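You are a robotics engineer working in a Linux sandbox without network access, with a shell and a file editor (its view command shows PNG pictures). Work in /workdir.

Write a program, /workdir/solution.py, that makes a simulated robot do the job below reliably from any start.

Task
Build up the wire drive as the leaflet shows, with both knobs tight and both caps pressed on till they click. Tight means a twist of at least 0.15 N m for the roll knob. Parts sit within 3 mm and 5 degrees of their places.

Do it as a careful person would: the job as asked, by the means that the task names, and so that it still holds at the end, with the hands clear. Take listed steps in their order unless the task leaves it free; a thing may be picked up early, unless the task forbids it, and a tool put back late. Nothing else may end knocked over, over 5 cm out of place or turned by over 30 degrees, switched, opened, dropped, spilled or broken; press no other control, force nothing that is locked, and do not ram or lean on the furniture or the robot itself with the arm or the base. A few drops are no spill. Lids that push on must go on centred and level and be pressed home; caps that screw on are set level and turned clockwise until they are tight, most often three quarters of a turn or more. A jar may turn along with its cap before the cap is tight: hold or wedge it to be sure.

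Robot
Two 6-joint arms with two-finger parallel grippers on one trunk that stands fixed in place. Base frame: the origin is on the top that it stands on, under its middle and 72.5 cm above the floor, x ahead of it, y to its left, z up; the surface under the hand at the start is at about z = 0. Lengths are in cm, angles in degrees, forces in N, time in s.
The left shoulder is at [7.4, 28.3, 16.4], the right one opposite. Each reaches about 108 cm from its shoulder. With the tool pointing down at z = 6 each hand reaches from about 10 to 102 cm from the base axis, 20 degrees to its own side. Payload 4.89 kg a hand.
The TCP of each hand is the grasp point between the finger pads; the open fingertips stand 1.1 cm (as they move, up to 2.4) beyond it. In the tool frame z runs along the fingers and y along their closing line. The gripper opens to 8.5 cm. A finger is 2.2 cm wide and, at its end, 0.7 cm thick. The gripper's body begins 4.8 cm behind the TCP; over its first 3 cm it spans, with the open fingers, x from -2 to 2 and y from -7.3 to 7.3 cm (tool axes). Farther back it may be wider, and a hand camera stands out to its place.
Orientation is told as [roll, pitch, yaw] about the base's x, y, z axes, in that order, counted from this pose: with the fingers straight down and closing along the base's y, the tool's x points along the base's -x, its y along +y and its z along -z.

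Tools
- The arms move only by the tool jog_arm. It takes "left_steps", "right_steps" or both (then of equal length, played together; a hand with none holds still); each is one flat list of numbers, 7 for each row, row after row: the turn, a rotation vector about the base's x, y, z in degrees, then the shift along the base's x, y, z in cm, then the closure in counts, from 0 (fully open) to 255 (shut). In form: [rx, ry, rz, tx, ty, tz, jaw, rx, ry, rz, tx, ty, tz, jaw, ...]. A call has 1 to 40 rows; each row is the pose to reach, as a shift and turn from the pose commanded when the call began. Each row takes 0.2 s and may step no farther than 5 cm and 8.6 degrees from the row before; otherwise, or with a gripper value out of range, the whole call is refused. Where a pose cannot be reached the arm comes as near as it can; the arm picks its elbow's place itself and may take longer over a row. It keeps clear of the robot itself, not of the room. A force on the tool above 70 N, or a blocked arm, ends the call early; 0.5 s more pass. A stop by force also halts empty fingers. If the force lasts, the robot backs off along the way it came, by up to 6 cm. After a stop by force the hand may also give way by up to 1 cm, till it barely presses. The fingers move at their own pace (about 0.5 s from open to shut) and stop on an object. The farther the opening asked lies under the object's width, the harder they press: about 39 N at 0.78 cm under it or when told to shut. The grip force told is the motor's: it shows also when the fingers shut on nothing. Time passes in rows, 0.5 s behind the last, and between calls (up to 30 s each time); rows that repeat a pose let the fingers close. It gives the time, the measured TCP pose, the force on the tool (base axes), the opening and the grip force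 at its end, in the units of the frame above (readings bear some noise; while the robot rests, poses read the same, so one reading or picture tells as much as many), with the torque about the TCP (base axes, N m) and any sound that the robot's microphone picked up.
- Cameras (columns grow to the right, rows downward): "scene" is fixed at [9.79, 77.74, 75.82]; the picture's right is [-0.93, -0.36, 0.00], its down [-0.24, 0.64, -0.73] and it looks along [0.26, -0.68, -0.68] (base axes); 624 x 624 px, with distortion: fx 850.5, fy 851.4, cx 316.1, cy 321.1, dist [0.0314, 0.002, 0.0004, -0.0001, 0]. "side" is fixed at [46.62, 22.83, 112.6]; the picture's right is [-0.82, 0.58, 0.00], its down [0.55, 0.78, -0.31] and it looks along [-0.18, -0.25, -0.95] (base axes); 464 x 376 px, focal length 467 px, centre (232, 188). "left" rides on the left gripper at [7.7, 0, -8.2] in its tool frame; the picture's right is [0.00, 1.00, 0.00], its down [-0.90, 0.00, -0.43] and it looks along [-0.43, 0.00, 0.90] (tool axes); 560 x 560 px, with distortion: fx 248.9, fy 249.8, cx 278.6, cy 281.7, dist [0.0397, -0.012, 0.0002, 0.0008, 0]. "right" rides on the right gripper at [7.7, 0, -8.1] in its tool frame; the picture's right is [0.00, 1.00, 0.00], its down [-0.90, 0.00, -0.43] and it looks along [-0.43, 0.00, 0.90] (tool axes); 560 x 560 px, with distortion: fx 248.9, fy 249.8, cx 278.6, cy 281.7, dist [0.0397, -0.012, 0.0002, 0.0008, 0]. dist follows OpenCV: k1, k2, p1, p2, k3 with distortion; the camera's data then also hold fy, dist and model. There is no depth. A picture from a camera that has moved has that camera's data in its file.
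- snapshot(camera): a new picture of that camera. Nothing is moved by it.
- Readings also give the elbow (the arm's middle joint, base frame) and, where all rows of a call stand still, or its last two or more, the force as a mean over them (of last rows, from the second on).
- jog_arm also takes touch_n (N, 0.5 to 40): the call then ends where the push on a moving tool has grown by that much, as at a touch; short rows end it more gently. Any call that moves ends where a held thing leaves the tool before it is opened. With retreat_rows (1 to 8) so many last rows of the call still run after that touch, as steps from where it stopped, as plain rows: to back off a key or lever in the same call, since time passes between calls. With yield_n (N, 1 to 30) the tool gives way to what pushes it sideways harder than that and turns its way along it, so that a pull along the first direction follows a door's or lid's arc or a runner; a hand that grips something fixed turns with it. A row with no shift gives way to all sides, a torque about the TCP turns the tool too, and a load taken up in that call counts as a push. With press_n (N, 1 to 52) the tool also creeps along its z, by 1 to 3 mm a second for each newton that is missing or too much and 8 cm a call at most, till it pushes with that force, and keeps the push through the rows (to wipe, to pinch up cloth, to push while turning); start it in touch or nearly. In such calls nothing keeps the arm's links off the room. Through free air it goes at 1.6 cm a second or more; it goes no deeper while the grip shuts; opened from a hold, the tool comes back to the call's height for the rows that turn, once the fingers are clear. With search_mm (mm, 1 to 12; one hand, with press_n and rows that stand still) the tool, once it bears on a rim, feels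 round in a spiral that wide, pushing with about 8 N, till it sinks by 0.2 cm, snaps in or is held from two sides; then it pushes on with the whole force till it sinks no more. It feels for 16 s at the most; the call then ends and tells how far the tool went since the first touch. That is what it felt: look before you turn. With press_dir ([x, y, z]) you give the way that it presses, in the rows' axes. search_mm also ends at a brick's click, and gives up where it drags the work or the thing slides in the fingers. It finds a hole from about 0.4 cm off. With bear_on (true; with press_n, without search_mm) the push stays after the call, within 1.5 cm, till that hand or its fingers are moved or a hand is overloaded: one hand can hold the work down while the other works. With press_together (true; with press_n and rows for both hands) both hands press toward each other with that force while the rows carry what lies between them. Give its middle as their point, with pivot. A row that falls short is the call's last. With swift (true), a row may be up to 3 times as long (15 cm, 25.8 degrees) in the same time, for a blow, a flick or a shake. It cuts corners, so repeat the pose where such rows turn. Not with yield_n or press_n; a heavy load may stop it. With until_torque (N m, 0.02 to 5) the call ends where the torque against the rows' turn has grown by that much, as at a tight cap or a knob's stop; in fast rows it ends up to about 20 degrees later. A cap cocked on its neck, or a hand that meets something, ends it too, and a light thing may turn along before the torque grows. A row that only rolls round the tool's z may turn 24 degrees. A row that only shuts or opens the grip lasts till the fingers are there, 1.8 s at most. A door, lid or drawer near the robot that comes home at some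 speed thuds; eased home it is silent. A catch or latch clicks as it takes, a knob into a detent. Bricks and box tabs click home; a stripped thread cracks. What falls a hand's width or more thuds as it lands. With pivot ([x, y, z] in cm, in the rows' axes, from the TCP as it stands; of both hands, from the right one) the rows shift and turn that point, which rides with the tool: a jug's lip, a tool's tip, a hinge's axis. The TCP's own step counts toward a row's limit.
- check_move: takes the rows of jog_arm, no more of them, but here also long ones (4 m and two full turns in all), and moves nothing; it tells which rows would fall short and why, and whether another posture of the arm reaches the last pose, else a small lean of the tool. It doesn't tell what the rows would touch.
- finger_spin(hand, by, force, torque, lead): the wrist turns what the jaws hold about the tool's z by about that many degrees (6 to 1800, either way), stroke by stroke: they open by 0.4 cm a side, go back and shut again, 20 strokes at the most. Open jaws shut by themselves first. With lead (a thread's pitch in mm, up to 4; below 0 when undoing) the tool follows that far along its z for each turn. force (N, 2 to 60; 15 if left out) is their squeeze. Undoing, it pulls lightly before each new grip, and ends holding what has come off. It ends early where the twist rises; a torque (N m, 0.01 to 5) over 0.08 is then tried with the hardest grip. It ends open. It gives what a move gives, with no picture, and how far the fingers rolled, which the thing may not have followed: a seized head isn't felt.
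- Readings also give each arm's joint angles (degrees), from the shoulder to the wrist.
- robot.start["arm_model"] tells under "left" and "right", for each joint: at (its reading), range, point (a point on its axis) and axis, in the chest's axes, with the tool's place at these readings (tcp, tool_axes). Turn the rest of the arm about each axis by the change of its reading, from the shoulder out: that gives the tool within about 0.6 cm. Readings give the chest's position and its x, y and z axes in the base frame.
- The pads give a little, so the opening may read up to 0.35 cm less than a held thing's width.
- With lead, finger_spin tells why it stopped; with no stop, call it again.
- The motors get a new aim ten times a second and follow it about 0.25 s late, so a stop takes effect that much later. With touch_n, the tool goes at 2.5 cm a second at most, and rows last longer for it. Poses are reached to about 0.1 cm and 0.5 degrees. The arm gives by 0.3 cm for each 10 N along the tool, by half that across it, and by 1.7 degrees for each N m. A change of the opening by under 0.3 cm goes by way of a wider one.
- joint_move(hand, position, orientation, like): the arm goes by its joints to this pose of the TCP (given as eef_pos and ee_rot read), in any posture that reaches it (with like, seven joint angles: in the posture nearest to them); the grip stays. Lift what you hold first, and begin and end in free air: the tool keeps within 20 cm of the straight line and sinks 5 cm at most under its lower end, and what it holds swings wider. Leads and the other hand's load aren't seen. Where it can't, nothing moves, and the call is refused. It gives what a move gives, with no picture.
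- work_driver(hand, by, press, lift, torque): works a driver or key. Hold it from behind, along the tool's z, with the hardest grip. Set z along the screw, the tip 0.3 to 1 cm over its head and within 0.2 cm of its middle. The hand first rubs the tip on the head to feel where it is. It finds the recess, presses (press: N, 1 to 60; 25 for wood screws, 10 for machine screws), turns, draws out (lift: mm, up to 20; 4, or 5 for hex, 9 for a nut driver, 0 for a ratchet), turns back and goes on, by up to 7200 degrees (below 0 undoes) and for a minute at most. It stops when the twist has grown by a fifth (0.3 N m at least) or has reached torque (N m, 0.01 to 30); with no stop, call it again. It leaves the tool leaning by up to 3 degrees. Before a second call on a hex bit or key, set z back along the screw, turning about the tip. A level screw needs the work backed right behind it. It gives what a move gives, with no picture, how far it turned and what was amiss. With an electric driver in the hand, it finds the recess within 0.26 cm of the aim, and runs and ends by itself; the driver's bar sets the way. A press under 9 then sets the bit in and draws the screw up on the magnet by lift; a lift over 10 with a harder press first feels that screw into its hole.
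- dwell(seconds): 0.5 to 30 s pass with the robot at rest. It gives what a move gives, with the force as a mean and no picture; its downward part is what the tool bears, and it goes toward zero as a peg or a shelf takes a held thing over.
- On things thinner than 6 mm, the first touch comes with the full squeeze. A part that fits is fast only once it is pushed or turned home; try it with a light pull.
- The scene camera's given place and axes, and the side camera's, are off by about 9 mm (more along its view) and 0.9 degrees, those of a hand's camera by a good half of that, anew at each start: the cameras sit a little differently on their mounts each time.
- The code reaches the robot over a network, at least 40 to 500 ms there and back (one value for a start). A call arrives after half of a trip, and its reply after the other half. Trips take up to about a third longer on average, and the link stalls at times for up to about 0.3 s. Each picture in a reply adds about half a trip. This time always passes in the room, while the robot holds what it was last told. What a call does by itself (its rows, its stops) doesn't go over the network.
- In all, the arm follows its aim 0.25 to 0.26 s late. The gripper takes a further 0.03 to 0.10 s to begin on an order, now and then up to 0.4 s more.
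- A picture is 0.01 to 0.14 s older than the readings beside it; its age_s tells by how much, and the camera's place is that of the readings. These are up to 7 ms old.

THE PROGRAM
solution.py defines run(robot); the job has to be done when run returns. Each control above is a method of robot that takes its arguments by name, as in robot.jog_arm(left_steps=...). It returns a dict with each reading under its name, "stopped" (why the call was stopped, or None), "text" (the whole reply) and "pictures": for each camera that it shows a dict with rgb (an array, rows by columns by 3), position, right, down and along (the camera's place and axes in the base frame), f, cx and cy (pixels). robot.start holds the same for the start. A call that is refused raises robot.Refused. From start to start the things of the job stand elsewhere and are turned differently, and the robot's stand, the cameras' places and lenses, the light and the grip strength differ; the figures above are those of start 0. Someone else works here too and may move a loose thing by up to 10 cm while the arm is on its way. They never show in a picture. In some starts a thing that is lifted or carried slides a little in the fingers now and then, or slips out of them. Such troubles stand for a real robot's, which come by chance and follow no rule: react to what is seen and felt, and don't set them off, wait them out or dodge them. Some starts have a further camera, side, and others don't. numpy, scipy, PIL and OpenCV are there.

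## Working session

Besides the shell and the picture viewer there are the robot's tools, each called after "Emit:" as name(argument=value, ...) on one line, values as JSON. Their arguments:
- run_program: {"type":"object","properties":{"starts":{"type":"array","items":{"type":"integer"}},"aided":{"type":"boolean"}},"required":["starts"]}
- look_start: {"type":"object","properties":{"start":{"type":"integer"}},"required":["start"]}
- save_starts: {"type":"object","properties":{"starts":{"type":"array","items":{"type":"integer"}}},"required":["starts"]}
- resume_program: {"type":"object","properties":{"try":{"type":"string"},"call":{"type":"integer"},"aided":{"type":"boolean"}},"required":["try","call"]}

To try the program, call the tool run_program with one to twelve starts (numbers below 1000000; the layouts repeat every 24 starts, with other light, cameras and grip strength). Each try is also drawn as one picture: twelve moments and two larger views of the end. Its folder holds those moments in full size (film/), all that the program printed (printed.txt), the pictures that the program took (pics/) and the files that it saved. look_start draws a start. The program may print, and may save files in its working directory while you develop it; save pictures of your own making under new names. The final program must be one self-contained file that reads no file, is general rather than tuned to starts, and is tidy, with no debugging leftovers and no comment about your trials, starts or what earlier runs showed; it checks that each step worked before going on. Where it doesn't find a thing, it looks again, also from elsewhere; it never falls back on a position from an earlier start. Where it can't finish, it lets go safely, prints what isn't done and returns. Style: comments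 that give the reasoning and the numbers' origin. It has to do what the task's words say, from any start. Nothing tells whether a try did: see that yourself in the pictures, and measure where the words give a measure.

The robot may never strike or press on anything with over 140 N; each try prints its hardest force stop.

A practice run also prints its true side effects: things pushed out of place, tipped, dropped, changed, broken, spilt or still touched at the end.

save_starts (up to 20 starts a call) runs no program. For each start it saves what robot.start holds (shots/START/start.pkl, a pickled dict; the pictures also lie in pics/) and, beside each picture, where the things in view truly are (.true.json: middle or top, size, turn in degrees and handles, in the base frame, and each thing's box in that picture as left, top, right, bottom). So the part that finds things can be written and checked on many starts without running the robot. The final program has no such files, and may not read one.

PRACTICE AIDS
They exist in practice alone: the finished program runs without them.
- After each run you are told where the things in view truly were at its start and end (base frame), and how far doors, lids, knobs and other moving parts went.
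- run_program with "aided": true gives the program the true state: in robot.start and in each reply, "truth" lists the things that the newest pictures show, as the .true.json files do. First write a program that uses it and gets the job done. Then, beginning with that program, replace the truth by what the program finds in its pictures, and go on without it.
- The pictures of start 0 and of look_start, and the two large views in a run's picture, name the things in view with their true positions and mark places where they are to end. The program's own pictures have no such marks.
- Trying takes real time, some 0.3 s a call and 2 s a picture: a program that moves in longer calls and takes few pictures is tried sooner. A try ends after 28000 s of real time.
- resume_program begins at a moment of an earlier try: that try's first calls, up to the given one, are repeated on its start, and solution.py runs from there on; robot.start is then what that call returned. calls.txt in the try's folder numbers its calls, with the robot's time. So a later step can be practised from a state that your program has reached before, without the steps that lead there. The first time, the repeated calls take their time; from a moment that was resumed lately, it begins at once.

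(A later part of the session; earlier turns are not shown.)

```bash
cd /workdir && cat src/p3_fit.py src/p4_find.py
```

```text
# ---------------------------------------------------------------------------- fitting shapes to edges

def contrast_image(view):
    """Brightness, greenness and warmth: steel can match the bench in brightness, but not in hue."""
    return view.rgb @ np.array([[1 / 3, -1.0, 0.6], [1 / 3, 2.0, 0.0], [1 / 3, -1.0, -0.6]], np.float32)


def outline(view, shape, pose):
    """The shape's edges, as in Prism.edges, that nothing known hides."""
    eye, found = apply(inverse(pose), view.eye), []
    for prism in shape:
        if prism.shows != 'none':
            edges = prism.edges(eye)
            others = [other for other in shape if other is not prism and other.shows != 'rim']
            found.append(edges[~screened(edges[:, 0], eye, others)] if others and len(edges) else edges)
    edges = np.concatenate(found) @ pose[:3, :3].T
    edges[:, 0] += pose[:3, 3]
    if len(edges):
        pixels = view.project(edges[:, 0])
        inside = (pixels.min(1) > 6) & (pixels.max(1) < view.size - 7)
        edges = edges[inside & (sample(view.layer(finger_mask) + view.hidden, pixels) < 0.5)]
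    return edges


def match_edges(view, edges, reach, colours=None):
    """Looks up to `reach` pixels to both sides of each model point for the picture's edge.

    With `colours`, only the place where these give way to others counts: that is rarely mistaken
    but less exact. Returns each point's miss in pixels (NaN where there is no edge) and how many
    pixels the point moves toward the edge for each cm that it is shifted along x, y and z.
    """
    points, directions, outward = edges.transpose(1, 0, 2)
    pose = view.pose
    pixels = view.project(points, pose)
    slopes = np.stack([view.project(points + 0.01 * axis, pose) - pixels for axis in np.eye(3)], 2) / 0.01
    along = np.einsum('nij,nj->ni', slopes, directions)
    along /= np.linalg.norm(along, axis=1, keepdims=True) + 1e-9
    across = along[:, ::-1] * [-1, 1]
    across[np.einsum('nij,nj,ni->n', slopes, outward, across) < 0] *= -1
    offsets = np.arange(-reach - 1, reach + 1.01, 0.25)
    lines = pixels[:, None] + offsets[:, None] * across[:, None]
    image = view.layer(colour_layers if colours else contrast_image)
    profile = sum(sample(image, lines + k * along[:, None], cv2.INTER_CUBIC) for k in (-1, 0, 1)) / 3
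    change = profile[:, :-4] - profile[:, 4:]       # over one pixel
    if colours:
        slope = 20 * change[..., [COLOURS.index(colour) for colour in colours]].sum(2).clip(0)
    else:
        slope = np.linalg.norm(change, axis=2)
    before, peak, after, offsets = slope[:, :-4], slope[:, 2:-2], slope[:, 4:], offsets[4:-4]
    # An edge is a peak well over the pictures' grain; a strong one counts for more, a near one too.
    is_edge = (peak >= slope[:, 1:-3]) & (peak > slope[:, 3:-1]) & (peak > 4)
    merit = is_edge * np.sqrt(peak) * np.exp(-0.7 * (offsets / reach) ** 2)
    best = np.arange(len(points)), merit.argmax(1)
    bend = np.minimum(before[best] - 2 * peak[best] + after[best], -1e-6)
    miss = offsets[best[1]] + 0.5 * np.clip(0.5 * (before[best] - after[best]) / bend, -1, 1)
    return np.where(is_edge[best], miss, np.nan), np.einsum('nij,ni->nj', slopes, across)


def fit(shape, pose, views, spread, reaches=(5, 3, 2, 1.5), colours=None, axes=np.eye(3), calibrate=()):
    """Moves a shape till its edges lie on the pictures' edges, by robust least squares.

    `spread` tells how far it may be expected to be off, as shifts and turns about `axes` (zero
    holds it fast). The camera mounts of the arms in `calibrate` are adjusted along with it.
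    Returns the pose and the share of its edge points that then lie on an edge.
    """
    spread = np.r_[spread[:3], np.radians(spread[3:])]
    # The mounts are said to be off by some 5 mm and 0.5 degrees.
    spread = np.r_[spread, np.tile([0.5] * 3 + [np.radians(0.5)] * 3, len(calibrate))]
    # Strong colours bleed up to 3 pixels beyond the outline; that is one more unknown.
    spread = np.r_[spread, 2.0 * bool(colours)]
    total, support = np.zeros(len(spread)), 0.0
    for reach in reaches:
        slopes, misses = [], []
        for view in views:
            edges = outline(view, shape, pose)
            edges = edges[edges[:, 2].any(1)] if colours else edges
            if len(edges):
                points, (miss, pull) = edges[:, 0], match_edges(view, edges, reach, colours)
                blocks = [pull @ axes, np.cross(points - pose[:3, 3], pull) @ axes]
                for arm in calibrate:
                    camera = -view.pose[:3, :3] * (view.arm is arm)
                    blocks += [pull @ camera, np.cross(points - view.eye, pull) @ camera]
                slopes.append(np.hstack(blocks + [np.ones((len(miss), 1))]) * spread)
                misses.append(miss)
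        if sum(map(len, misses)) < 12:
            return pose, 0.0
        slopes, misses = np.vstack(slopes), np.concatenate(misses)
        seen = ~np.isnan(misses)
        slopes, misses, step = slopes[seen], misses[seen], np.zeros(len(spread))
        for width in np.array([3, 2, 1.5, 1, 1, 1]) * reach / 5:
            weights = 1 / (1 + ((misses - slopes @ step) / width) ** 2) ** 2
            step = np.linalg.solve((slopes.T * weights) @ slopes + np.eye(len(spread)),
                                   (slopes.T * weights) @ misses - total)
        support = np.sum(np.exp(-((misses - slopes @ step) / 0.8) ** 2)) / len(seen)
        total[:-1] += step[:-1]
        step = step * spread
        pose = frame(pose[:3, 3] + axes @ step[:3], Rotation.from_rotvec(axes @ step[3:6]).as_matrix() @ pose[:3, :3])
        for k, arm in enumerate(calibrate):
            arm.mount = arm.mount @ nudge(step[6 * k + 6:])
    return pose, support


# ---------------------------------------------------------------------------- finding things

def hues(rgb):
    """Greenness and warmth as log ratios, which shadows leave nearly unchanged."""
    red, green, blue = np.log(cv2.GaussianBlur(rgb, (0, 0), 0.6) + 6).transpose(2, 0, 1)
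    return green - (red + blue) / 2, red - blue


def bench_hue(views):
    """The bench's hue in one camera: the commonest greenish one in its overview pictures."""
    greenness, warmth = np.concatenate([np.array(hues(view.rgb[:view.size * 3 // 5])).reshape(2, -1) for view in views], 1)
    keep = (greenness > 0.08) & (abs(warmth) < 0.5)
    for _ in range(3):
        hue = np.median(greenness[keep]), np.median(warmth[keep])
        keep = (abs(greenness - hue[0]) < 0.05) & (abs(warmth - hue[1]) < 0.1)
    return hue


COLOURS = ['grey', 'yellow', 'red', 'blue']


def colour_layers(view):
    """For each pixel, how surely it is grey, yellow, red or blue; the bench is none of them.

    Counted from the bench's hue, grey things (steel, black, paper) lie 0.1 to 0.17 lower in
    greenness and red ones 0.4 lower; yellow and blue ones lie over 0.6 away in warmth.
    """
    greenness, warmth = hues(view.rgb)
    greenness, warmth = greenness - view.arm.bench_hue[0], warmth - view.arm.bench_hue[1]

    def over(value, limit, softness):
        return np.clip((value - limit) / softness + 0.5, 0, 1)

    warm, blue = over(warmth, 0.3, 0.2), over(-warmth, 0.3, 0.2)
    red = warm * over(-greenness, 0.22, 0.1)
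    grey = over(-greenness, 0.065, 0.04)
    # A black part's sides take on the bench's hue, but are under half as bright as it.
    bench, light = (1 - grey) * (1 - warm - blue), cv2.GaussianBlur(view.rgb[..., 1], (0, 0), 0.6)
    around = cv2.blur(bench * light, (61, 61)) / (cv2.blur(bench, (61, 61)) + 1e-3)
    grey = np.maximum(grey, over(-light / (around + 1), -0.5, 0.15)) * (1 - warm - blue)
    return np.dstack([grey, warm - red, red, blue]).astype(np.float32)


class TopView:
    """A grid over the bench, onto which pictures are laid as if they showed one level."""

    def __init__(self, low, high, cell):
        self.cell = cell
        self.points = np.stack(np.meshgrid(*[np.arange(a, b, cell) for a, b in zip(low, high)], indexing='ij'), -1)

    def colours(self, view, z):
        """The colour layers at this level, and where the view shows it at all."""
        pixels = view.project(np.dstack([self.points, np.full(self.points.shape[:2], z)]))
        shown = sample(1 - view.layer(finger_mask), pixels) > 0.99
        return sample(view.layer(colour_layers), pixels), shown

    def section(self, views, z):
        """Where something may stand at this level: no view sees the bench through there.

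        Things that only hide a spot from one side drop out. Also returns the mean colours.
        """
        filled, total, count = 1.0, 0.0, 0
        for view in views:
            colours, shown = self.colours(view, z)
            filled = np.minimum(filled, np.where(shown, colours.sum(2), 1))
            total, count = total + colours * shown[..., None], count + shown
        return filled, total / np.maximum(count, 1)[..., None]

    def best_match(self, image, pattern, size, yaws):
        """The place and yaw at which a pattern, a function of (x, y), agrees best with the image."""
        reach = int(size / self.cell)
        offsets = np.stack(np.meshgrid(*[np.arange(-reach, reach + 1) * self.cell] * 2, indexing='ij'), -1)
        best = (-np.inf,)
        for yaw in yaws:
            kernel = pattern(*(offsets @ turn('z', yaw)[:2, :2]).transpose(2, 0, 1)).astype(np.float32)
            score = cv2.filter2D(image.astype(np.float32), -1, kernel, borderType=cv2.BORDER_CONSTANT)
            cell = np.unravel_index(score.argmax(), score.shape)
            best = max(best, (score[cell] / kernel.clip(0).sum(), *self.points[cell], yaw))
        return best


def slab(half, border):
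    """A pattern that asks for a filled rectangle with nothing round it."""
    def pattern(x, y):
        distance = outside(abs(x) - half[0], abs(y) - half[1])
        return np.where(distance < 0, 1.0, np.where(distance < border, -1.0, 0.0))
    return pattern


# What the arms can reach of the bench, with the wall behind it.
WORKSPACE = (-8, -66), (80, 66)


def calibrate(pose, views):
    """Fits the fixture's pose and the cameras' mounts together. Returns the pose and its support."""
    arms = list({view.arm.name: view.arm for view in views}.values())
    spread = (1, 1, 0, 0, 0, 3)
    pose, _ = fit(FIXTURE[:1], pose, views, spread, (16, 10, 6, 4, 3), colours=['grey'], calibrate=arms)
    return fit(FIXTURE, pose, views, spread, (3, 2, 1.5, 1.5), calibrate=arms)


def find_fixture(views):
    """The fixture is the grey slab of the plate's size that stands free at the plate's height."""
    top = TopView(*WORKSPACE, 0.4)
    filled, colours = top.section(views, PLATE_TOP)
    score, x, y, yaw = top.best_match(filled * colours[..., 0], slab(FIXTURE[0].half, 3), 17, range(-90, 90, 3))
    if score < 0.4:
        return None
    # The plate looks the same half a turn round; its posts and pins do not.
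    arms = list({view.arm.name: view.arm for view in views}.values())
    pose, _ = fit(FIXTURE[:1], upright(x, y, 0, yaw), views, (1, 1, 0, 0, 0, 3), (9, 6, 4, 3), colours=['grey'], calibrate=arms)
    fits = [fit(FIXTURE, pose @ upright(0, 0, 0, half_turn), views, (0.3, 0.3, 0, 0, 0, 1), (2, 2)) for half_turn in (0, 180)]
    return max(fits, key=lambda result: result[1])[0]


WALL = [Prism(10, 0, (10, 150), 0, 150, 'none')]
# The leaflet is a sheet of 42 x 31 that leans back; x runs up the sheet.
LEAFLET = [Prism(15.5, 0, (15.5, 21.0), -20, 0, 'none')]
LEAFLET_LEAN = frame(np.zeros(3), turn('y', -62.3))


def find_surroundings(views):
    """The wall and the leaflet, as (shape, pose) pairs."""
    top = TopView(*WORKSPACE, 0.5)
    filled, _ = top.section(views, 0.2)
    bench = top.points[cv2.erode((filled < 0.3).astype(np.uint8), np.ones((3, 3))) > 0]
    # The wall is the line that the most bench touches, with no bench behind it.
    lines = []
    for yaw in np.arange(-30, 30.1, 0.5):
        depth = bench @ turn('z', yaw)[:2, 0]
        limit = np.percentile(depth, 99.9)
        lines.append((np.sum(depth > limit - 2), limit + 0.5, yaw))
    _, limit, yaw = max(lines)
    wall = upright(0, 0, 0, yaw) @ frame([limit, 0, 0])
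    found = [(WALL, wall)]

    def front_edge(x, y):
        distance = outside(-x, abs(y) - LEAFLET[0].half[1])
        return np.where(distance < 0, 1.0, -1.0) * (abs(distance) < 2) * (x < 12)

    filled *= apply(inverse(wall), np.dstack([top.points, filled * 0]))[..., 0] < -0.5
    score, x, y, yaw = top.best_match(filled, front_edge, 27, np.arange(-60, 60.1, 1.5))
    if score > 0.5:
        sheet, spread = [replace(LEAFLET[0], foot=-0.1, shows='all')], (1.5, 1.5, 0, 0, 0, 3)
        pose, _ = fit(sheet, upright(x, y, 0, yaw) @ LEAFLET_LEAN, views, spread, (14, 10, 6, 4), colours=['grey'])
        found.append((LEAFLET, fit(sheet, pose, views, spread, (3, 2))[0]))
    return found


def bare_spots(views):
    """Points of a 2 cm grid round which the pictures show 3 cm of bare bench."""
    top = TopView(*WORKSPACE, 0.5)
    bare = cv2.erode((top.section(views, 0.2)[0] < 0.3).astype(np.uint8), np.ones((13, 13)), borderValue=0)
    return top.points[::4, ::4][bare[::4, ::4] > 0]


@dataclass(eq=False)
class Part:
    kind: Kind
    pose: np.ndarray
    support: float = 1.0    # the share of its edges that the pictures bore out

    @property
    def body(self):
        return self.kind.shape, self.pose

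    @property
    def surface(self):
        return apply(self.pose, np.vstack([prism.surface() for prism in self.kind.shape]))


def hole_contrast(kind, pose, views):
    """How strongly the pictures change across the rims of a part's holes, at just this pose."""
    strengths = []
    for view in views:
        edges = outline(view, [prism for prism in kind.shape if prism.shows == 'rim'], pose)
        if len(edges):
            across = 0.06 * np.cross(pose[:3, 2], edges[:, 1])
            inner, outer = [sample(view.layer(contrast_image), view.project(edges[:, 0] + way)) for way in (across, -across)]
            strengths.append(np.sqrt(np.linalg.norm(outer - inner, axis=1)))
    return np.concatenate(strengths).mean() if strengths else 0.0


def coloured_body(kind):
    """What shows of a part by its colour: of steel only the top, as its sides mirror the bench."""
    body = kind.shape[0]
    return replace(body, foot=body.top - 0.1) if kind in (SPACER, DRIVE_ROLL) else body


def locate(kind, pose, views):
    """Finds a part that stands near this pose. A guide's outline tells little of its yaw: all are tried."""
    parts = [fit_standing(kind, pose @ upright(0, 0, 0, yaw), views) for yaw in range(0, 180, 20 if kind is GUIDE else 180)]
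    return max(parts, key=lambda part: part.support)


def fit_standing(kind, pose, views, slack=0.5):
    """Fits a part that stands on the bench within about `slack` of this pose."""
    pixels_per_cm = views[0].focal[0] / min(np.linalg.norm(view.eye - pose[:3, 3]) for view in views)
    spread = (slack, slack, 0, 0, 0, 20 * bool(kind.symmetry))
    pose, _ = fit([coloured_body(kind)], pose, views, spread, np.geomspace(slack * pixels_per_cm + 2, 4, 3), COLOURS)
    if kind is DRIVE_ROLL:      # its outline gives its place; its square hole is tried at every yaw
        pose, _ = fit(kind.shape[:1], pose, views, spread, (2, 1.5))
        pose = max((pose @ upright(0, 0, 0, yaw) for yaw in range(-45, 45, 5)),
                   key=lambda trial: hole_contrast(kind, trial, views))
    return Part(kind, *fit(kind.shape, pose, views, spread, (2, 1.5, 1.5)))


def shows_at(part, views):
    """Whether the pictures show the part at its pose, by its edges and by the colour of its top.

    Where a part sits, over half of its edge points lie on edges; on an empty seat a third at most.
    """
    pose, support = fit(part.kind.shape, part.pose, views, (0.1, 0.1, 0, 0, 0, 1), (2, 1.5))
    body = part.kind.shape[0]
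    ring = apply(pose, 0.8 * body.contour(0.5)[0] + body.top * UP)
    coloured = shown = 0.0
    for view in views:
        free = sample(1 - view.layer(finger_mask), view.project(ring))
        coloured += free @ sample(view.layer(colour_layers), view.project(ring))[:, COLOURS.index(part.kind.colour)]
        shown += free.sum()
    return support > 0.42 and coloured > 0.4 * shown and difference(pose, part.pose)[0] < 0.25


def clearest_views(middle, radius, views):
    """The three nearest views that show bench all round this spot, so that nothing hides it."""
    angles = np.radians(range(0, 360, 10))
    ring = middle + (radius + 1.0) * np.c_[np.cos(angles), np.sin(angles), 0 * angles]
    rated = []
    for view in views:
        pixels = view.project(np.vstack([middle, ring]))
        shown = sample(1 - view.layer(finger_mask) - view.hidden, pixels) > 0.5
        bench = shown & (sample(view.layer(colour_layers), pixels).sum(1) < 0.5)
        slant = view.eye - middle
        if shown[0] and bench[1:].mean() > 0.4:
            rated.append((bench[1:].mean() ** 2 * slant[2] / (slant @ slant), view))
    rated.sort(key=lambda entry: -entry[0])
    return [view for rating, view in rated[:3] if rating > 0.5 * rated[0][0]]


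def identify(view, blob, views):
    """The standing part that best explains a blob of one view, judged by all views."""
    pixels = np.argwhere(blob)[:, ::-1]
    amounts = view.layer(colour_layers)[blob].sum(0)
    shares = dict(zip(COLOURS, amounts / amounts.sum()))
    trials = []
    for kind in KINDS:
        body = coloured_body(kind)
        level = (body.foot + body.top) / 2
        (x, y), sides, yaw = cv2.minAreaRect(view.on_level(pixels, level)[:, :2].astype(np.float32))
        yaw += 90 * (sides[1] > sides[0])
        # Brass that mirrors a lamp looks white. A slantwise look lengthens a part by its height.
        share = shares[kind.colour] + 0.5 * shares['grey'] * (kind is GUIDE)
        size = 2 * np.max(body.half)
        if share < 0.3 or not 0.6 * size < max(sides) < 1.2 * size + 1.5 * body.top:
            continue
        clear = clearest_views(np.array([x, y, level]), size / 2, views) or [view]
        turns = (0, 180) if kind.symmetry == 360 else (0,)
        parts = [locate(kind, upright(x, y, 0, yaw + extra), clear) for extra in turns]
        trials.append(max(parts, key=lambda part: hole_contrast(kind, part.pose, clear) if kind is GUARD else part.support))
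    return max(trials, key=lambda part: part.support, default=None)


def find_parts(views, fixed):
    """The loose parts that stand on the bench; `fixed` lists the (shape, pose) of all else.

    A part is a patch of its own amid the bench's green in at least one view.
    """
    parts = []
    for view in views:
        view.hidden = body_mask(view, fixed)
    for view in views:
        unexplained = view.layer(finger_mask) + view.hidden + body_mask(view, [part.body for part in parts]) == 0
        patches = (view.layer(colour_layers).sum(2) > 0.5) & unexplained
        count, labels, stats, middles = cv2.connectedComponentsWithStats(patches.astype(np.uint8))
        for k in range(1, count):
            spot = view.on_level(middles[k], 1.0)[0]
            ray = view.eye - spot
            area = stats[k, cv2.CC_STAT_AREA] * (ray @ view.pose[:3, 2] / view.focal[0]) ** 2
            if 1.5 < area < 350 and np.hypot(*ray[:2]) < 1.3 * ray[2] and gap_between(spot[None], fixed) > 0.5:
                part = identify(view, labels == k, views)
                if part and part.support > 0.45 and gap_between(part.pose[None, :3, 3], fixed + [p.body for p in parts]) > 0.5:
                    parts.append(part)
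    return parts
```

```bash
cd /workdir && cat src/p5_plan.py
```

```text
# ---------------------------------------------------------------------------- room for the hand

# From the robot's arm model: the wrist's middle lies 24.2 behind the TCP, 13.3 beside the plane
# of the upper arm and forearm, and 10 ahead of the forearm's end. Its housings are 5.5 in radius.
WRIST_BACK, WRIST_ASIDE, WRIST_AHEAD, WRIST_RADIUS = 24.2, 13.3, 10.0, 5.5
TWIST_LIMIT = 165       # the last joint ends at 175
TRAVEL_HEIGHT = 16.5    # what is held then clears the fixture's highest pins by 1.5


@lru_cache(maxsize=None)
def hand_points(gap):
    """Points on the hand's surface in the tool frame, closest together at the fingertips."""
    profile = finger_profile(gap)[::-1]
    points = []
    for z in np.r_[profile[-1, 0] - np.arange(0, 3, 0.4), np.arange(-1.5, -8, -0.9)]:
        half, inner, outer = [np.interp(z, profile[:, 0], column) for column in profile[:, 1:].T]
        points += [(x, side * y, z) for side in (1, -1) for x in np.linspace(-half, half, 7)
                   for y in np.linspace(inner, outer, 3 if z > -3 else 7)]
    # The palm and flange are some 4.3 in radius; the camera is a 4.5 cube behind its lens.
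    points += [(4.3 * np.cos(a), 4.3 * np.sin(a), z) for a in np.radians(range(0, 360, 20)) for z in np.arange(-8, -22, -1.5)]
    cube = np.stack(np.meshgrid(*[np.linspace(-2.3, 2.3, 5)] * 2, np.linspace(-4, 0.5, 4)), -1).reshape(-1, 3)
    return np.vstack([points, apply(CAMERA_MOUNT, cube)])


def gaps(points, obstacles):
    """How far each point is from the obstacles, each of which is taken to reach down to the bench."""
    return np.min([distance_to(shape, pose, points, endless=True) for shape, pose in obstacles], 0)


def gap_between(points, obstacles):
    return gaps(points, obstacles).min()


def lean_of(pose):
    return np.degrees(np.arcsin(np.clip(pose[2, 0], -1, 1)))


def arm_heading(arm, pose):
    """Which way the arm's plane points when the tool is at this pose."""
    wrist = apply(pose, [0, 0, -WRIST_BACK])[:2] - arm.base
    aside = np.arcsin(min(WRIST_ASIDE / np.hypot(*wrist), 1.0))
    return np.degrees(np.arctan2(wrist[1], wrist[0]) + arm.side * aside)


def twist_of(arm, pose):
    """About the last joint's angle at this pose."""
    return wrap(yaw_of(pose) - arm_heading(arm, pose))


def wrist_room(arm, pose, obstacles):
    """How far the wrist and the forearm's end stay from the tall ones among the obstacles."""
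    tall = [(shape, where) for shape, where in obstacles if shape is WALL or shape is LEAFLET or shape is FIXTURE]
    joints = [(0, 0, 0), (-WRIST_AHEAD, 0, 0)] + [(-WRIST_AHEAD - back, arm.side * WRIST_ASIDE, 0) for back in (0, 8, 16)]
    place = frame(apply(pose, [0, 0, -WRIST_BACK]), turn('z', arm_heading(arm, pose)))
    return gap_between(apply(place, joints), tall) - WRIST_RADIUS if tall else np.inf


def hand_room(tool, gap, obstacles):
    return gap_between(apply(tool, hand_points(round(gap, 1))), obstacles)


def in_sight(tool, point, obstacles):
    """Whether the hand's camera has a free line of sight to this point."""
    return gap_between(np.linspace(point, apply(tool, CAMERA_MOUNT[:3, 3]), 15), obstacles) > 0.5


def drawn_back(pose, height):
    """The pose drawn back along the fingers till it is at least this high."""
    return pose @ frame([0, 0, min((height - pose[2, 3]) / pose[2, 2], 0)])


def swing(arm, goal, height, turning):
    """A way to the goal: back out to `height`, round the arm's own base, and in again.

    Going round keeps the hand out of the ring near the base that it cannot reach. The twist goes
    straight from one value to the other, so the last joint never passes its end; `turning`
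    gives the part of the way (from, to) in which it does so.
    """
    first, last = drawn_back(arm.aim, height), drawn_back(goal, height)
    ends = []
    for pose, near in ((first, arm.twist), (last, 0)):
        x, y = pose[:2, 3] - arm.base
        twist = near + wrap(twist_of(arm, pose) - near)
        ends.append(np.array([np.hypot(x, y), np.arctan2(y, x), pose[2, 3], twist, lean_of(pose)]))
    change = ends[1] - ends[0]
    count = int(np.ceil(max(difference(first, last)[0] / 6, abs(change[3]) / 25 / np.ptp(turning), 2)))
    way = [first]
    for k in range(1, count):
        radius, bearing, z = (ends[0] + change * k / count)[:3]
        twist, lean = (ends[0] + change * np.interp(k / count, turning, (0, 1)))[3:]
        x, y = arm.base + radius * np.array([np.cos(bearing), np.sin(bearing)])
        yaw = twist + np.degrees(bearing)
        for _ in range(4):      # a leaning tool's yaw moves its wrist, and so the arm's heading
            yaw = twist + arm_heading(arm, tool_pose(x, y, z, yaw, lean))
        way.append(tool_pose(x, y, z, yaw, lean))
    return way + [last, goal]


def clear_ways(arm, goal, obstacles, load=np.zeros((0, 3)), lowest=TRAVEL_HEIGHT):
    """The swings to the goal on which hand, wrist and load (points in the tool frame) touch nothing."""
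    points = np.vstack([hand_points(round(arm.gap, 1))[::3], load])

    def room(pose):
        return min(gap_between(apply(pose, points), obstacles), wrist_room(arm, pose, obstacles))

    for height in sorted({lowest, TRAVEL_HEIGHT, 24, 33}):
        for turning in ((0, 1), (0.5, 1), (0, 0.5)):
            way = swing(arm, goal, height, turning)
            # Where a way begins or ends close to something, it may stay as close.
            needed = min(1.2, room(way[0]) - 0.2, room(way[-2]) - 0.2)
            if all(room(pose) > needed for pose in way[1:-2]):
                yield way


# ---------------------------------------------------------------------------- choosing a grasp

HOVER = 3.5         # this far over a grasp the fingertips clear the tallest loose part (3.0)
PLAY = 0.6          # the least by which the fingers open wider than a part
# The least lean toward its own base with which a hand gets down so near to that base, by check_move.
REACH_RADIUS, REACH_LEAN = (13, 15, 19, 25, 25.5), (50, 35, 20, 20, 0)


@dataclass(eq=False)
class Grasp:
    arm: Arm
    part: Part
    grip: Grip
    yaw: float          # of the hand, in the part's frame
    lean: float = 0.0   # in the plane of the pads
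    cant: float = 0.0   # across it: this tips the part a little as the pads close on it
    aside: float = 0.0  # how far beside the pads' middle the part is taken
    room: float = 0.0   # round the hand
    merit: float = 0.0

    @property
    def tips(self):
        """The fingertips' height; of a canted hand, the lower finger stays 0.15 over the bench."""
        return max(self.grip.tips, 0.15 + (self.grip.width / 2 + 1.0) * abs(np.sin(np.radians(self.cant))))

    @property
    def hold(self):
        """The part's pose in the tool frame. The fingers are 2.2 wide: leaning, their low corners take it."""
        back = 0.83 * min(self.lean / 30, 1)
        tips = tool_pose(self.grip.along, 0, self.tips + (1.1 - back) * np.sin(np.radians(self.lean)), self.yaw, self.lean)
        return inverse(tips @ frame([back + self.aside, 0, -tip_length(self.grip.width)]))

    @property
    def canted(self):
        """The part's pose, turned by the cant about the middle of what the pads cover."""
        pivot = upright(self.grip.along, 0, (self.tips + self.part.kind.height) / 2, self.yaw)
        return self.part.pose @ pivot @ frame(np.zeros(3), turn('x', self.cant)) @ inverse(pivot)

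    @property
    def tool(self):
        return self.canted @ inverse(self.hold)

    @property
    def hover(self):
        return self.canted @ frame(HOVER * UP) @ inverse(self.hold)


def suits(arm, tool):
    """A first guess at whether the arm gets to this pose; check_move has the last word."""
    x, y = tool[:2, 3] - arm.base
    least = np.interp(np.hypot(x, y), REACH_RADIUS, REACH_LEAN)
    outward = abs(wrap(yaw_of(tool) - np.degrees(np.arctan2(y, x)))) < 50
    at_other_base = np.linalg.norm(tool[:2, 3] - arm.base * [1, -1]) < 28
    return abs(twist_of(arm, tool)) < TWIST_LIMIT and not at_other_base and (
        least == 0 or outward and lean_of(tool) > least - 8)


# Attitudes as (lean, cant, aside), from the one that is fit for seating to those for tight corners.
UPRIGHT = [(0, 0, 0)]
LEANING = [(lean, 0, 0) for lean in (0, 20, 35, 50, 60)]
CANTED = [(lean, cant, aside) for lean in (0, 20, 45) for cant in (-20, -12, -5, 0, 5, 12, 20) for aside in (-0.6, 0, 0.6)]


def grasps(arms, part, obstacles, grips, attitudes):
    """All grasps of a part that leave the hand room, each with its merit."""
    for grip in grips:
        for yaw, attitude in product(grip.yaws, attitudes):
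            grasp = Grasp(None, part, grip, yaw, *attitude)
            tool = grasp.tool
            # The higher finger must still cover 0.3 of the part.
            if grasp.tips + grip.width / 2 * abs(np.sin(np.radians(grasp.cant))) > part.kind.height - 0.3:
                continue
            able = [arm for arm in arms if suits(arm, tool) and wrist_room(arm, tool, obstacles) > 0.5]
            room = hand_room(tool, grip.width + PLAY, obstacles) if able else 0
            if room > 0.15 and (not grasp.cant or hand_room(grasp.hover, grip.width + PLAY, obstacles) > 0.15):
                seen = in_sight(grasp.hover, apply(part.pose, [grip.along, 0, 1]), obstacles)
                merit = (min(room, 0.4) + 0.6 * min(room, 1.0) + 0.6 * seen + 0.2 * grip.exact + part.support
                         - 0.006 * grasp.lean - 0.02 * abs(grasp.cant) - 0.4 * abs(grasp.aside))
                for arm in able:
                    stretch = max(np.linalg.norm(tool[:2, 3] - arm.base), 35)
                    yield replace(grasp, arm=arm, room=room, merit=merit - 0.004 * stretch - 0.0005 * abs(twist_of(arm, tool)))


def seating(kind, seat, hold, yaw):
    """The tool pose that puts a held part on its seat, as near to this yaw as its symmetry allows."""
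    extra = wrap(yaw - yaw_of(seat @ inverse(hold)))
    if kind.symmetry:
        extra -= wrap(extra, kind.symmetry)
    return seat @ upright(0, 0, 0, extra) @ inverse(hold)
```

```bash
cd /workdir && cat src/p6_job.py; cat src/dev_log.py; cat ed.py; cat tv.sh
```

```text
# ---------------------------------------------------------------------------- the job

# Tool poses (x, y to the arm's own side, z, yaw, lean) from which the two cameras cover the bench.
OVERVIEW = [(42, 36, 32, 0, 0), (28, 36, 30, 0, 25), (24, 13, 30, 0, 25), (42, 13, 32, 0, 0)]
# Tool poses in the fixture's frame that show it, and the bench round it, from several sides.
CLOSE_UPS = [(0, 0, 17, -90, 0), (0, 0, 17, 0, 0), (0, 0, 17, 90, 0), (1, 0, 22, 0, 25)]


class Job:
    """What is known to stand where, and the steps that change it."""

    def __init__(self, robot):
        self.robot = robot
        self.arms = [Arm(robot, name) for name in ('left', 'right')]
        self.own_body = [(TRUNK, np.eye(4))] + [(ARM_FOOT, frame([*arm.base, 0])) for arm in self.arms]
        self.fixed = list(self.own_body)
        self.fixture = self.spots = None
        self.loose, self.seated = [], []
        self.held = None        # the grasp of what is in the hand
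        self.hold = None        # and that part's pose in the tool frame
        self.spoiled = []       # (arm, tool pose) of grasps that were planned but did not work

    def obstacles(self, without=None):
        return self.fixed + [part.body for part in self.loose + self.seated if part is not without]

    def missing(self):
        """The kinds of which fewer stand on the bench than are still to be put in."""
        return list(Counter(kind for kind, _ in SEATS[len(self.seated):]) - Counter(part.kind for part in self.loose))

    # ------------------------------------------------------------------------ getting about

    def way_to(self, arm, goal, lowest=TRAVEL_HEIGHT):
        load = Part(self.held.part.kind, self.hold).surface if self.held else np.zeros((0, 3))
        return next(filter(arm.can_follow, islice(clear_ways(arm, goal, self.obstacles(), load, lowest), 6)), None)

    def travel(self, arm, goal, lowest=TRAVEL_HEIGHT):
        way = self.way_to(arm, goal, lowest)
        if way is None:
            raise Failed(f'the {arm.name} arm has no clear way to {goal[:3, 3].round()}')
        arm.move(way, settle=2)

    def park(self, arm):
        """High up and well to its own side, where it is out of the other arm's way."""
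        goal = tool_pose(*arm.base + [36, 17 * arm.side], 36, 0)
        if difference(arm.aim, goal)[0] > 1:
            self.travel(arm, goal)

    def use(self, arm):
        for other in self.arms:
            if other is not arm:
                self.park(other)

    def reaches(self, arm, tool):
        """Whether the arm can come down to this pose from above, with 0.6 to spare toward its base."""
        self.use(arm)
        hover, inward = lifted(tool, HOVER), arm.base - tool[:2, 3]
        spare = frame([*0.6 * inward / np.linalg.norm(inward), 0])
        way = next(clear_ways(arm, hover, self.obstacles()), None)
        return way is not None and arm.can_follow(way + [spare @ hover, spare @ tool, tool])

    def first_in_reach(self, options):
        """The best of the (merit, arm, tool poses, result) options whose poses the arm can reach."""
        refused = list(self.spoiled)
        for _, arm, tools, result in sorted(options, key=lambda option: -option[0]):
            if not any(arm is other and np.all(np.less(difference(tool, pose), (2, 14)))
                       for tool in tools for other, pose in refused):
                blocked = next((tool for tool in tools if not self.reaches(arm, tool)), None)
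                if blocked is None:
                    return result
                refused.append((arm, blocked))
        return None

    # ------------------------------------------------------------------------ looking

    def look_from(self, arm, poses):
        self.use(arm)
        arm.set_opening(OPEN)
        views = []
        for pose in poses:
            way = self.way_to(arm, pose)
            if way:
                arm.move(way, settle=2)     # a picture is up to 0.14 s older than its pose
                views.append(arm.look())
        return views

    def survey(self):
        """Finds the fixture, its surroundings and the loose parts, and calibrates both cameras."""
        views = []
        for arm in self.arms:
            own = self.look_from(arm, [tool_pose(x, y * arm.side, z, yaw, lean) for x, y, z, yaw, lean in OVERVIEW])
            arm.bench_hue = bench_hue(own)
            views += own
        fixture = find_fixture(views) if self.fixture is None else self.fixture
        if fixture is None:
            raise Failed('the fixture is not to be seen')
        self.map_surroundings(fixture, views)
        close_ups = [view for arm in self.arms[::-1] for view in self.look_from(arm, [fixture @ tool_pose(*pose) for pose in CLOSE_UPS])]
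        if self.fixture is None:
            self.fixture, support = calibrate(fixture, views + close_ups)
            self.map_surroundings(self.fixture, views)
        self.spots = bare_spots(views + close_ups)
        self.loose = find_parts(views + close_ups, self.fixed + [part.body for part in self.seated])

    def map_surroundings(self, fixture, views):
        for view in views:
            view.hidden = body_mask(view, [(FIXTURE, fixture)])
        self.fixed = self.own_body + find_surroundings(views) + [(FIXTURE, fixture)]

    def confirm(self, part, view):
        """Corrects a part's place by a close look. Returns whether a grasp planned for it still holds."""
        view.hidden = body_mask(view, self.fixed)
        if len(outline(view, part.kind.shape, part.pose)) < 20:
            return True     # it is out of this camera's sight, so the fingers have to tell
        seen = locate(part.kind, part.pose, [view])
        if seen.support < 0.45:
            self.loose.remove(part)
            self.loose += find_parts([view], self.obstacles())
            return False
        change = wrap(yaw_of(seen.pose) - yaw_of(part.pose), part.kind.symmetry or 1e-9)
        shift = np.linalg.norm(seen.pose[:3, 3] - part.pose[:3, 3])
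        part.pose = upright(*seen.pose[:3, 3], yaw_of(part.pose) + change)
        return shift < 0.5 and abs(change) < 8

    # ------------------------------------------------------------------------ picking up

    def plan_direct(self, kind, seat):
        """An upright grasp that also leaves the hand room at the seat, with the hand's yaw there."""
        options, rooms = [], {}
        for part in self.loose:
            if part.kind is not kind:
                continue
            obstacles = self.obstacles(part)
            for grasp in grasps(self.arms, part, obstacles, [grip for grip in kind.grips if grip.exact], UPRIGHT):
                for extra in range(0, 360, kind.symmetry or 15):
                    goal = seat @ upright(0, 0, 0, extra) @ inverse(grasp.hold)
                    key = grasp.grip, (grasp.yaw + extra) % 360
                    if key not in rooms:
                        # At the seat the plate is always near; a little higher, the room to the sides shows.
                        rooms[key] = [hand_room(lifted(goal, z), grasp.grip.width + PLAY, obstacles) for z in (0, 0.4)]
                    if rooms[key][0] > 0.05 and suits(grasp.arm, goal):
                        turning = abs(twist_of(grasp.arm, goal) - twist_of(grasp.arm, grasp.tool))
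                        merit = grasp.merit + np.minimum(rooms[key], (0.4, 0.8)).sum() - 0.0005 * turning
                        options.append((merit, grasp.arm, [grasp.tool, goal], (grasp, yaw_of(goal))))
        return self.first_in_reach(options)

    def plan_fetch(self, kind):
        """Any grasp, leaning or canted if need be, that gets a part of this kind out of a cramped place."""
        for attitudes, room in ((LEANING, 0.35), (LEANING + CANTED, 0)):
            grasp = self.first_in_reach(
                (grasp.merit, grasp.arm, [grasp.tool], grasp) for part in self.loose if part.kind is kind
                for grasp in grasps(self.arms, part, self.obstacles(part), kind.grips, attitudes) if grasp.room > room)
            if grasp:
                return grasp
        raise Failed(f'no {kind.name} is within reach')

    def pick(self, grasp):
        """Takes the part up. Returns False if a close look shows that the grasp needs a new plan."""
        arm, grip, part = grasp.arm, grasp.grip, grasp.part
        self.use(arm)
        arm.set_opening(grip.width + np.clip(2 * grasp.room, PLAY, 1.4))
        try:
            self.travel(arm, grasp.hover)
            if not self.confirm(part, arm.look()):
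                return False
            arm.align(grasp.hover)
            stopped = arm.follow([grasp.tool], stride=0.5, settle=1, touch_n=6)
            if stopped:
                raise Failed(f'the fingers did not get down round the {part.kind.name}: {stopped}')
            arm.align(grasp.tool)
            arm.grip(0)
            if not (grip.width - 0.35 if grip.exact else 0.4) < arm.gap < grip.width + 0.25:
                shut = arm.gap
                arm.grip(grip.width + PLAY)
                raise Failed(f'the fingers shut to {shut} cm on the {part.kind.name}')
        except Failed:
            self.spoiled.append((arm, grasp.tool))
            raise
        self.loose.remove(part)
        self.held, self.hold = grasp, inverse(arm.measured) @ grasp.canted
        # The fingers have drawn the part to their middle, and squared it if it has flat sides.
        if len(grip.yaws) == 2:
            self.hold[:3, :3] = grasp.hold[:3, :3]
        self.hold[1, 3] = grasp.hold[1, 3]
        arm.move(self.way_up(arm), stride=1.5)
        return True

    def way_up(self, arm):
        """Straight up, unless the part lies under something: then it is first drawn out sideways."""
        obstacles = self.obstacles()
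        load = Part(self.held.part.kind, self.hold).surface
        start = lifted(arm.aim, 0.2)
        if gap_between(apply(start, load), obstacles) < 0.3:
            points = np.vstack([hand_points(round(arm.gap, 1)), load])
            start = max((frame(turn('z', way) @ [1.2, 0, 0]) @ start for way in range(0, 360, 15)),
                        key=lambda pose: gap_between(apply(pose, points), obstacles))
        return [lifted(arm.aim, 0.2), start, frame(self.held.canted[:3, 2] * HOVER) @ start]

    def let_go(self, arm):
        arm.grip(min(arm.gap, self.held.grip.width) + PLAY)
        self.held = None

    def set_down(self):
        """Puts the held part on a bare spot where it can be gripped from all sides."""
        arm, kind = self.held.arm, self.held.part.kind
        obstacles = self.obstacles()
        spots = np.c_[self.spots, np.zeros(len(self.spots))]
        room = gaps(spots, obstacles) - np.linalg.norm(kind.shape[0].half)
        stretch = np.linalg.norm(self.spots - arm.base, axis=1)
        rating = (np.minimum(room, 7) - 0.05 * np.linalg.norm(spots - arm.aim[:3, 3], axis=1)
                  - 10 * ((stretch < 32) | (stretch > 55) | (arm.side * spots[:, 1] < 0) | (spots[:, 0] < 18)))
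        options = []
        for k in np.argsort(-rating)[:24:3]:
            for yaw in range(0, 360, 30):
                tool = upright(*spots[k], yaw) @ inverse(self.hold)
                if suits(arm, tool) and wrist_room(arm, tool, obstacles) > 0.5:
                    merit = min(hand_room(tool, arm.gap + PLAY, obstacles), 2) + 0.3 * rating[k]
                    options.append((merit - 0.003 * abs(twist_of(arm, tool) - arm.twist), arm, [tool], tool))
        tool = self.first_in_reach(options)
        if tool is None:
            raise Failed(f'there is no room to set the {kind.name} down')
        self.travel(arm, lifted(tool, HOVER), lowest=8)
        arm.follow([lifted(tool, -0.3)], stride=0.3, settle=1, touch_n=5)
        pose = arm.measured @ self.hold
        self.let_go(arm)
        self.loose.append(Part(kind, upright(*pose[:2, 3], 0, yaw_of(pose))))
        arm.move([lifted(arm.aim, HOVER)], stride=1.5)

    # ------------------------------------------------------------------------ putting in

    def check_hold(self, arm):
        """Looks at the held part. One that has not slid is found within 0.06 cm and 2.5 degrees."""
        kind, view = self.held.part.kind, arm.look()
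        expected = view.tool @ self.hold
        spread = 0.2, 0.03, 0.2, 0, 6, 2 * (kind in (DRIVE_ROLL, GUARD))
        pose, support = fit(kind.shape, expected, [view], spread, (4, 3, 2, 1.5), axes=view.tool[:3, :3])
        shift, angle = difference(expected, pose)
        if support < 0.3 or shift > 0.17 or angle > 4.5:
            self.hold = inverse(view.tool) @ pose
            raise Failed(f'the {kind.name} has slid in the fingers')

    def insert(self, seat, yaw):
        arm, kind = self.held.arm, self.held.part.kind
        goal = seating(kind, seat, self.hold, yaw)
        hover = lifted(goal, kind.lead_in + 1.6)    # the thin studs stand 1.1 over the shafts
        self.travel(arm, hover)
        arm.align(hover)
        self.check_hold(arm)
        # The arm drifts by up to 0.2 on its way down, so its aim is corrected just over the close fit.
        if not arm.follow([lifted(goal, kind.lead_in + 0.25)], stride=0.3, settle=2, touch_n=10):
            arm.aim = arm.measured.copy()
            # 0.3 past the seat the arm pushes with 10 N, by its given stiffness.
            arm.follow([lifted(goal, kind.lead_in + 0.15), lifted(goal, -0.3)], stride=0.15, settle=1, touch_n=10)
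        if kind is KNOB:
            self.screw_on(arm, goal)
        elif kind is CAP:
            self.press_on(arm, goal)
        else:
            self.feel_in(arm, goal, 0.15)
        self.let_go(arm)
        arm.move([lifted(arm.aim, 1), drawn_back(arm.aim, TRAVEL_HEIGHT - 2)], stride=1.5, settle=2)
        if not shows_at(Part(kind, seat), [arm.look()]):
            raise Failed(f'the {kind.name} is not seen on its seat')
        self.seated.append(Part(kind, seat))

    def feel_in(self, arm, goal, height):
        """If the part has stopped more than `height` over its seat, it bears on a rim: feels for the way in."""
        if arm.measured[2, 3] - goal[2, 3] > height:
            arm.play([arm.aim] * 3, press_n=12, search_mm=4)
        if arm.measured[2, 3] - goal[2, 3] > height:
            raise Failed(f'the {self.held.part.kind.name} does not go down onto its seat')

    def screw_on(self, arm, goal):
        """The thread starts 0.6 over the seat and has a pitch of 1 mm; a call turns about 1000 degrees."""
        self.feel_in(arm, goal, 0.8)
        for _ in range(4):
            reply = arm.read(self.robot.finger_spin(hand=arm.name, by=1440, force=20, torque=0.25, lead=1.0))
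            arm.aim = arm.measured.copy()
            if 'stopped' in reply['text']:
                break
        tight = 'rose to the torque' in reply['text']
        if not tight or arm.measured[2, 3] - goal[2, 3] > 0.2:
            arm.grip(0)
            raise Failed(f'the roll knob did not get tight on its seat: {reply["stopped"]}')

    def press_on(self, arm, goal):
        heard = arm.reply['text']
        if 'snap' not in heard and arm.measured[2, 3] - goal[2, 3] > 0.5:
            arm.play([arm.aim] * 3, press_n=12, search_mm=4)
            heard = arm.reply['text']
        if 'snap' not in heard:
            arm.play([arm.aim] * 6, press_n=22)     # at 27 N it would slide in the fingers
            heard = arm.reply['text']
        if 'snap' not in heard:
            raise Failed('the axle cap did not click')

    # ------------------------------------------------------------------------ the whole

    def install(self, kind, seat):
        """Seats a part of this kind; one that cannot be held rightly where it stands is first moved."""
        for _ in range(6):
            if self.missing():
                raise Failed(f'a {self.missing()[0].name} is not to be seen')
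            plan = self.plan_direct(kind, seat)
            if plan is None:
                if self.pick(self.plan_fetch(kind)):
                    self.set_down()
            elif self.pick(plan[0]):
                return self.insert(seat, plan[1])
        raise Failed(f'no {kind.name} could be taken up')

    def free_hand(self):
        """After a failure: whatever is still held goes back on the bench. Returns whether anything did."""
        if not self.held:
            return False
        arm = self.held.arm
        arm.grip(0)
        if arm.gap < 0.4:
            self.held = None
            return False
        self.set_down()
        return True

    def build(self):
        failures, known = 0, False
        while len(self.seated) < len(SEATS) and failures < 4:
            try:
                if not known and not self.free_hand():
                    self.survey()
                known = True
                kind, seat = SEATS[len(self.seated)]
                self.install(kind, self.fixture @ seat)
                failures = 0
            except (Failed, self.robot.Refused) as why:
                print(f'Trouble: {why}.')
                failures, known = failures + 1, False
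        for arm in self.arms:
            self.park(arm)


def run(robot):
    Job(robot).build()


import pickle, sys, time, traceback
LOG=[]; TRACE=open('trace.txt','w'); STATE={'truth':{}, 'calls':0,'t':0}
def note(*a): print('[%d %.0f]'%(STATE['calls'],STATE['t']),*a,file=TRACE,flush=True)
def P(T): return '(%.2f %.2f %.2f|%.1f %.1f)'%(*T[:3,3],yaw_of(T),min(tilt_of(T),180-tilt_of(T)))
class Spy:
    Refused=None
    def __init__(s,r): s.r=r; s.start=r.start; s.Refused=r.Refused
    def __getattr__(s,n):
        f=getattr(s.r,n)
        def call(**k):
            o=f(**k); STATE['calls']+=1; STATE['t']=o.get('time',STATE['t']); STATE['last']=o
            ex=[l for l in o['text'].split('\n') if not l.startswith(('time','chest','left_','right_')) and 'joints allow' not in l and 'every row' not in l]
            if n not in('snapshot','check_move') and (ex or 'touch_n' in k or 'press_n' in k):
                h=k.get('hand') or ('left' if 'left_steps' in k else 'right')
                note('   ',n,{a:b for a,b in k.items() if 'steps' not in a},o.get(h+'_eef_pos',''),o.get(h+'_force',''),o.get(h+'_finger_gap',''),[e[:230].replace("the force on the tool changed by as much as was asked; the commanded pose now lies on the row's line, as far along as the tool got",'touch') for e in ex])
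            return o
        return call
_look=Arm.look
def look(s):
    v=_look(s); o=STATE['last']; J=STATE['job']; pic=dict(o['pictures'][s.name]); pic['rgb']=cv2.imencode('.png',np.asarray(pic['rgb']).astype(np.uint8))[1]
    LOG.append(dict(tag=sys._getframe(1).f_code.co_name,call=STATE['calls'],hand=s.name,pic=pic,truth=o.get('truth'),tool=v.tool,gap=v.gap,mount=s.mount.copy(),hue=getattr(s,'bench_hue',None),
        fixture=J.fixture,step=len(J.seated),hold=None if not J.held else J.hold.copy(),kind=J.held.part.kind.name if J.held else None))
    if J.held and o.get('truth'):
        T=v.tool@J.hold; k=J.held.part.kind; c=apply(T,[0,0,max(p.top for p in k.shape)/2])
        t=min([t for t in o['truth'] if t['name']==k.name] or [None],key=lambda t:0 if t is None else np.linalg.norm(t['centre']-c))
        if t: note('    look',len(LOG)-1,'held err(tool)',(v.tool[:3,:3].T@(t['centre']-c)).round(2),'yaw %.0f'%wrap(t['yaw']-yaw_of(T),k.symmetry or 1e-9),'tilt',t['tilt'])
    return v
Arm.look=look
def traced(name,show):
    f=getattr(Job,name)
    def g(s,*a,**k):
        t0=time.process_time()
        try: r=f(s,*a,**k)
        except Failed as e:
            note(name,'FAILED',e); raise
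        m=show(s,r,*a)
        if m is not None: note(name,m,'cpu %.1f'%(time.process_time()-t0))
        return r
    setattr(Job,name,g)
def G(g): return '%s %s %s w%.1f tool%s room %.2f'%(g.arm.name,g.part.kind.name,P(g.part.pose),g.grip.width,P(g.tool),g.room)
traced('survey',lambda s,r,*a:'F%s %d loose %s'%(P(s.fixture),len(s.loose),[(p.kind.name.split()[-1],round(float(p.pose[0,3])),round(float(p.pose[1,3])),round(float(p.support),2)) for p in s.loose]))
traced('plan_direct',lambda s,r,*a:'none' if r is None else G(r[0])+' yaw %.0f'%r[1])
traced('plan_fetch',lambda s,r,*a:'none' if r is None else G(r))
traced('pick',lambda s,r,g:'%s %s gap %.2f'%(r,P(g.part.pose),g.arm.gap))
traced('check_hold',lambda s,r,*a:None)
traced('set_down',lambda s,r,*a:P(s.loose[-1].pose))
traced('insert',lambda s,r,*a:'SEATED %d'%len(s.seated))
_init=Job.__init__
def init(s,r): STATE['job']=s; _init(s,r)
Job.__init__=init
_run=run
def run(robot):
    try: _run(Spy(robot))
    except Exception: note(traceback.format_exc()); raise
    finally:
        pickle.dump(LOG,open('log.pkl','wb')); print('seated',len(STATE['job'].seated),'t',STATE['t'],'calls',STATE['calls'])

_fit=fit
def fit(*a,**k):
    r=_fit(*a,**k); c=sys._getframe(1).f_code.co_name
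    if c in('check_hold','shows_at'): note('    ',c,'sup %.2f'%r[1],'diff %.2f %.1f'%difference(a[1],r[0]))
    return r
def sub(f,a,b,n=1):
    import glob
    f=glob.glob(f'/workdir/src/{f}*')[0]; s=open(f).read(); assert s.count(a)==n,(f,a,s.count(a)); open(f,'w').write(s.replace(a,b))
def block(f,a,b,new):
    import glob
    f=glob.glob(f'/workdir/src/{f}*')[0]; s=open(f).read(); i=s.index(a); j=s.index(b,i+1) if b else len(s); open(f,'w').write(s[:i]+new+s[j:])
#!/bin/sh
# condensed trace: tv.sh run from to
grep -v "check_move" runs/$1/trace.txt | grep -v "touch_n': 6.*\[\]$" | sed "s/ cpu [0-9.]*//; s/jog_arm //; s/ 0.00|/|/g; s/stopped in row [0-9]* ([a-z]* hand)://; s/  */ /g" | cut -c1-${4:-200} | sed -n "${2:-1},${3:-999}p"
```

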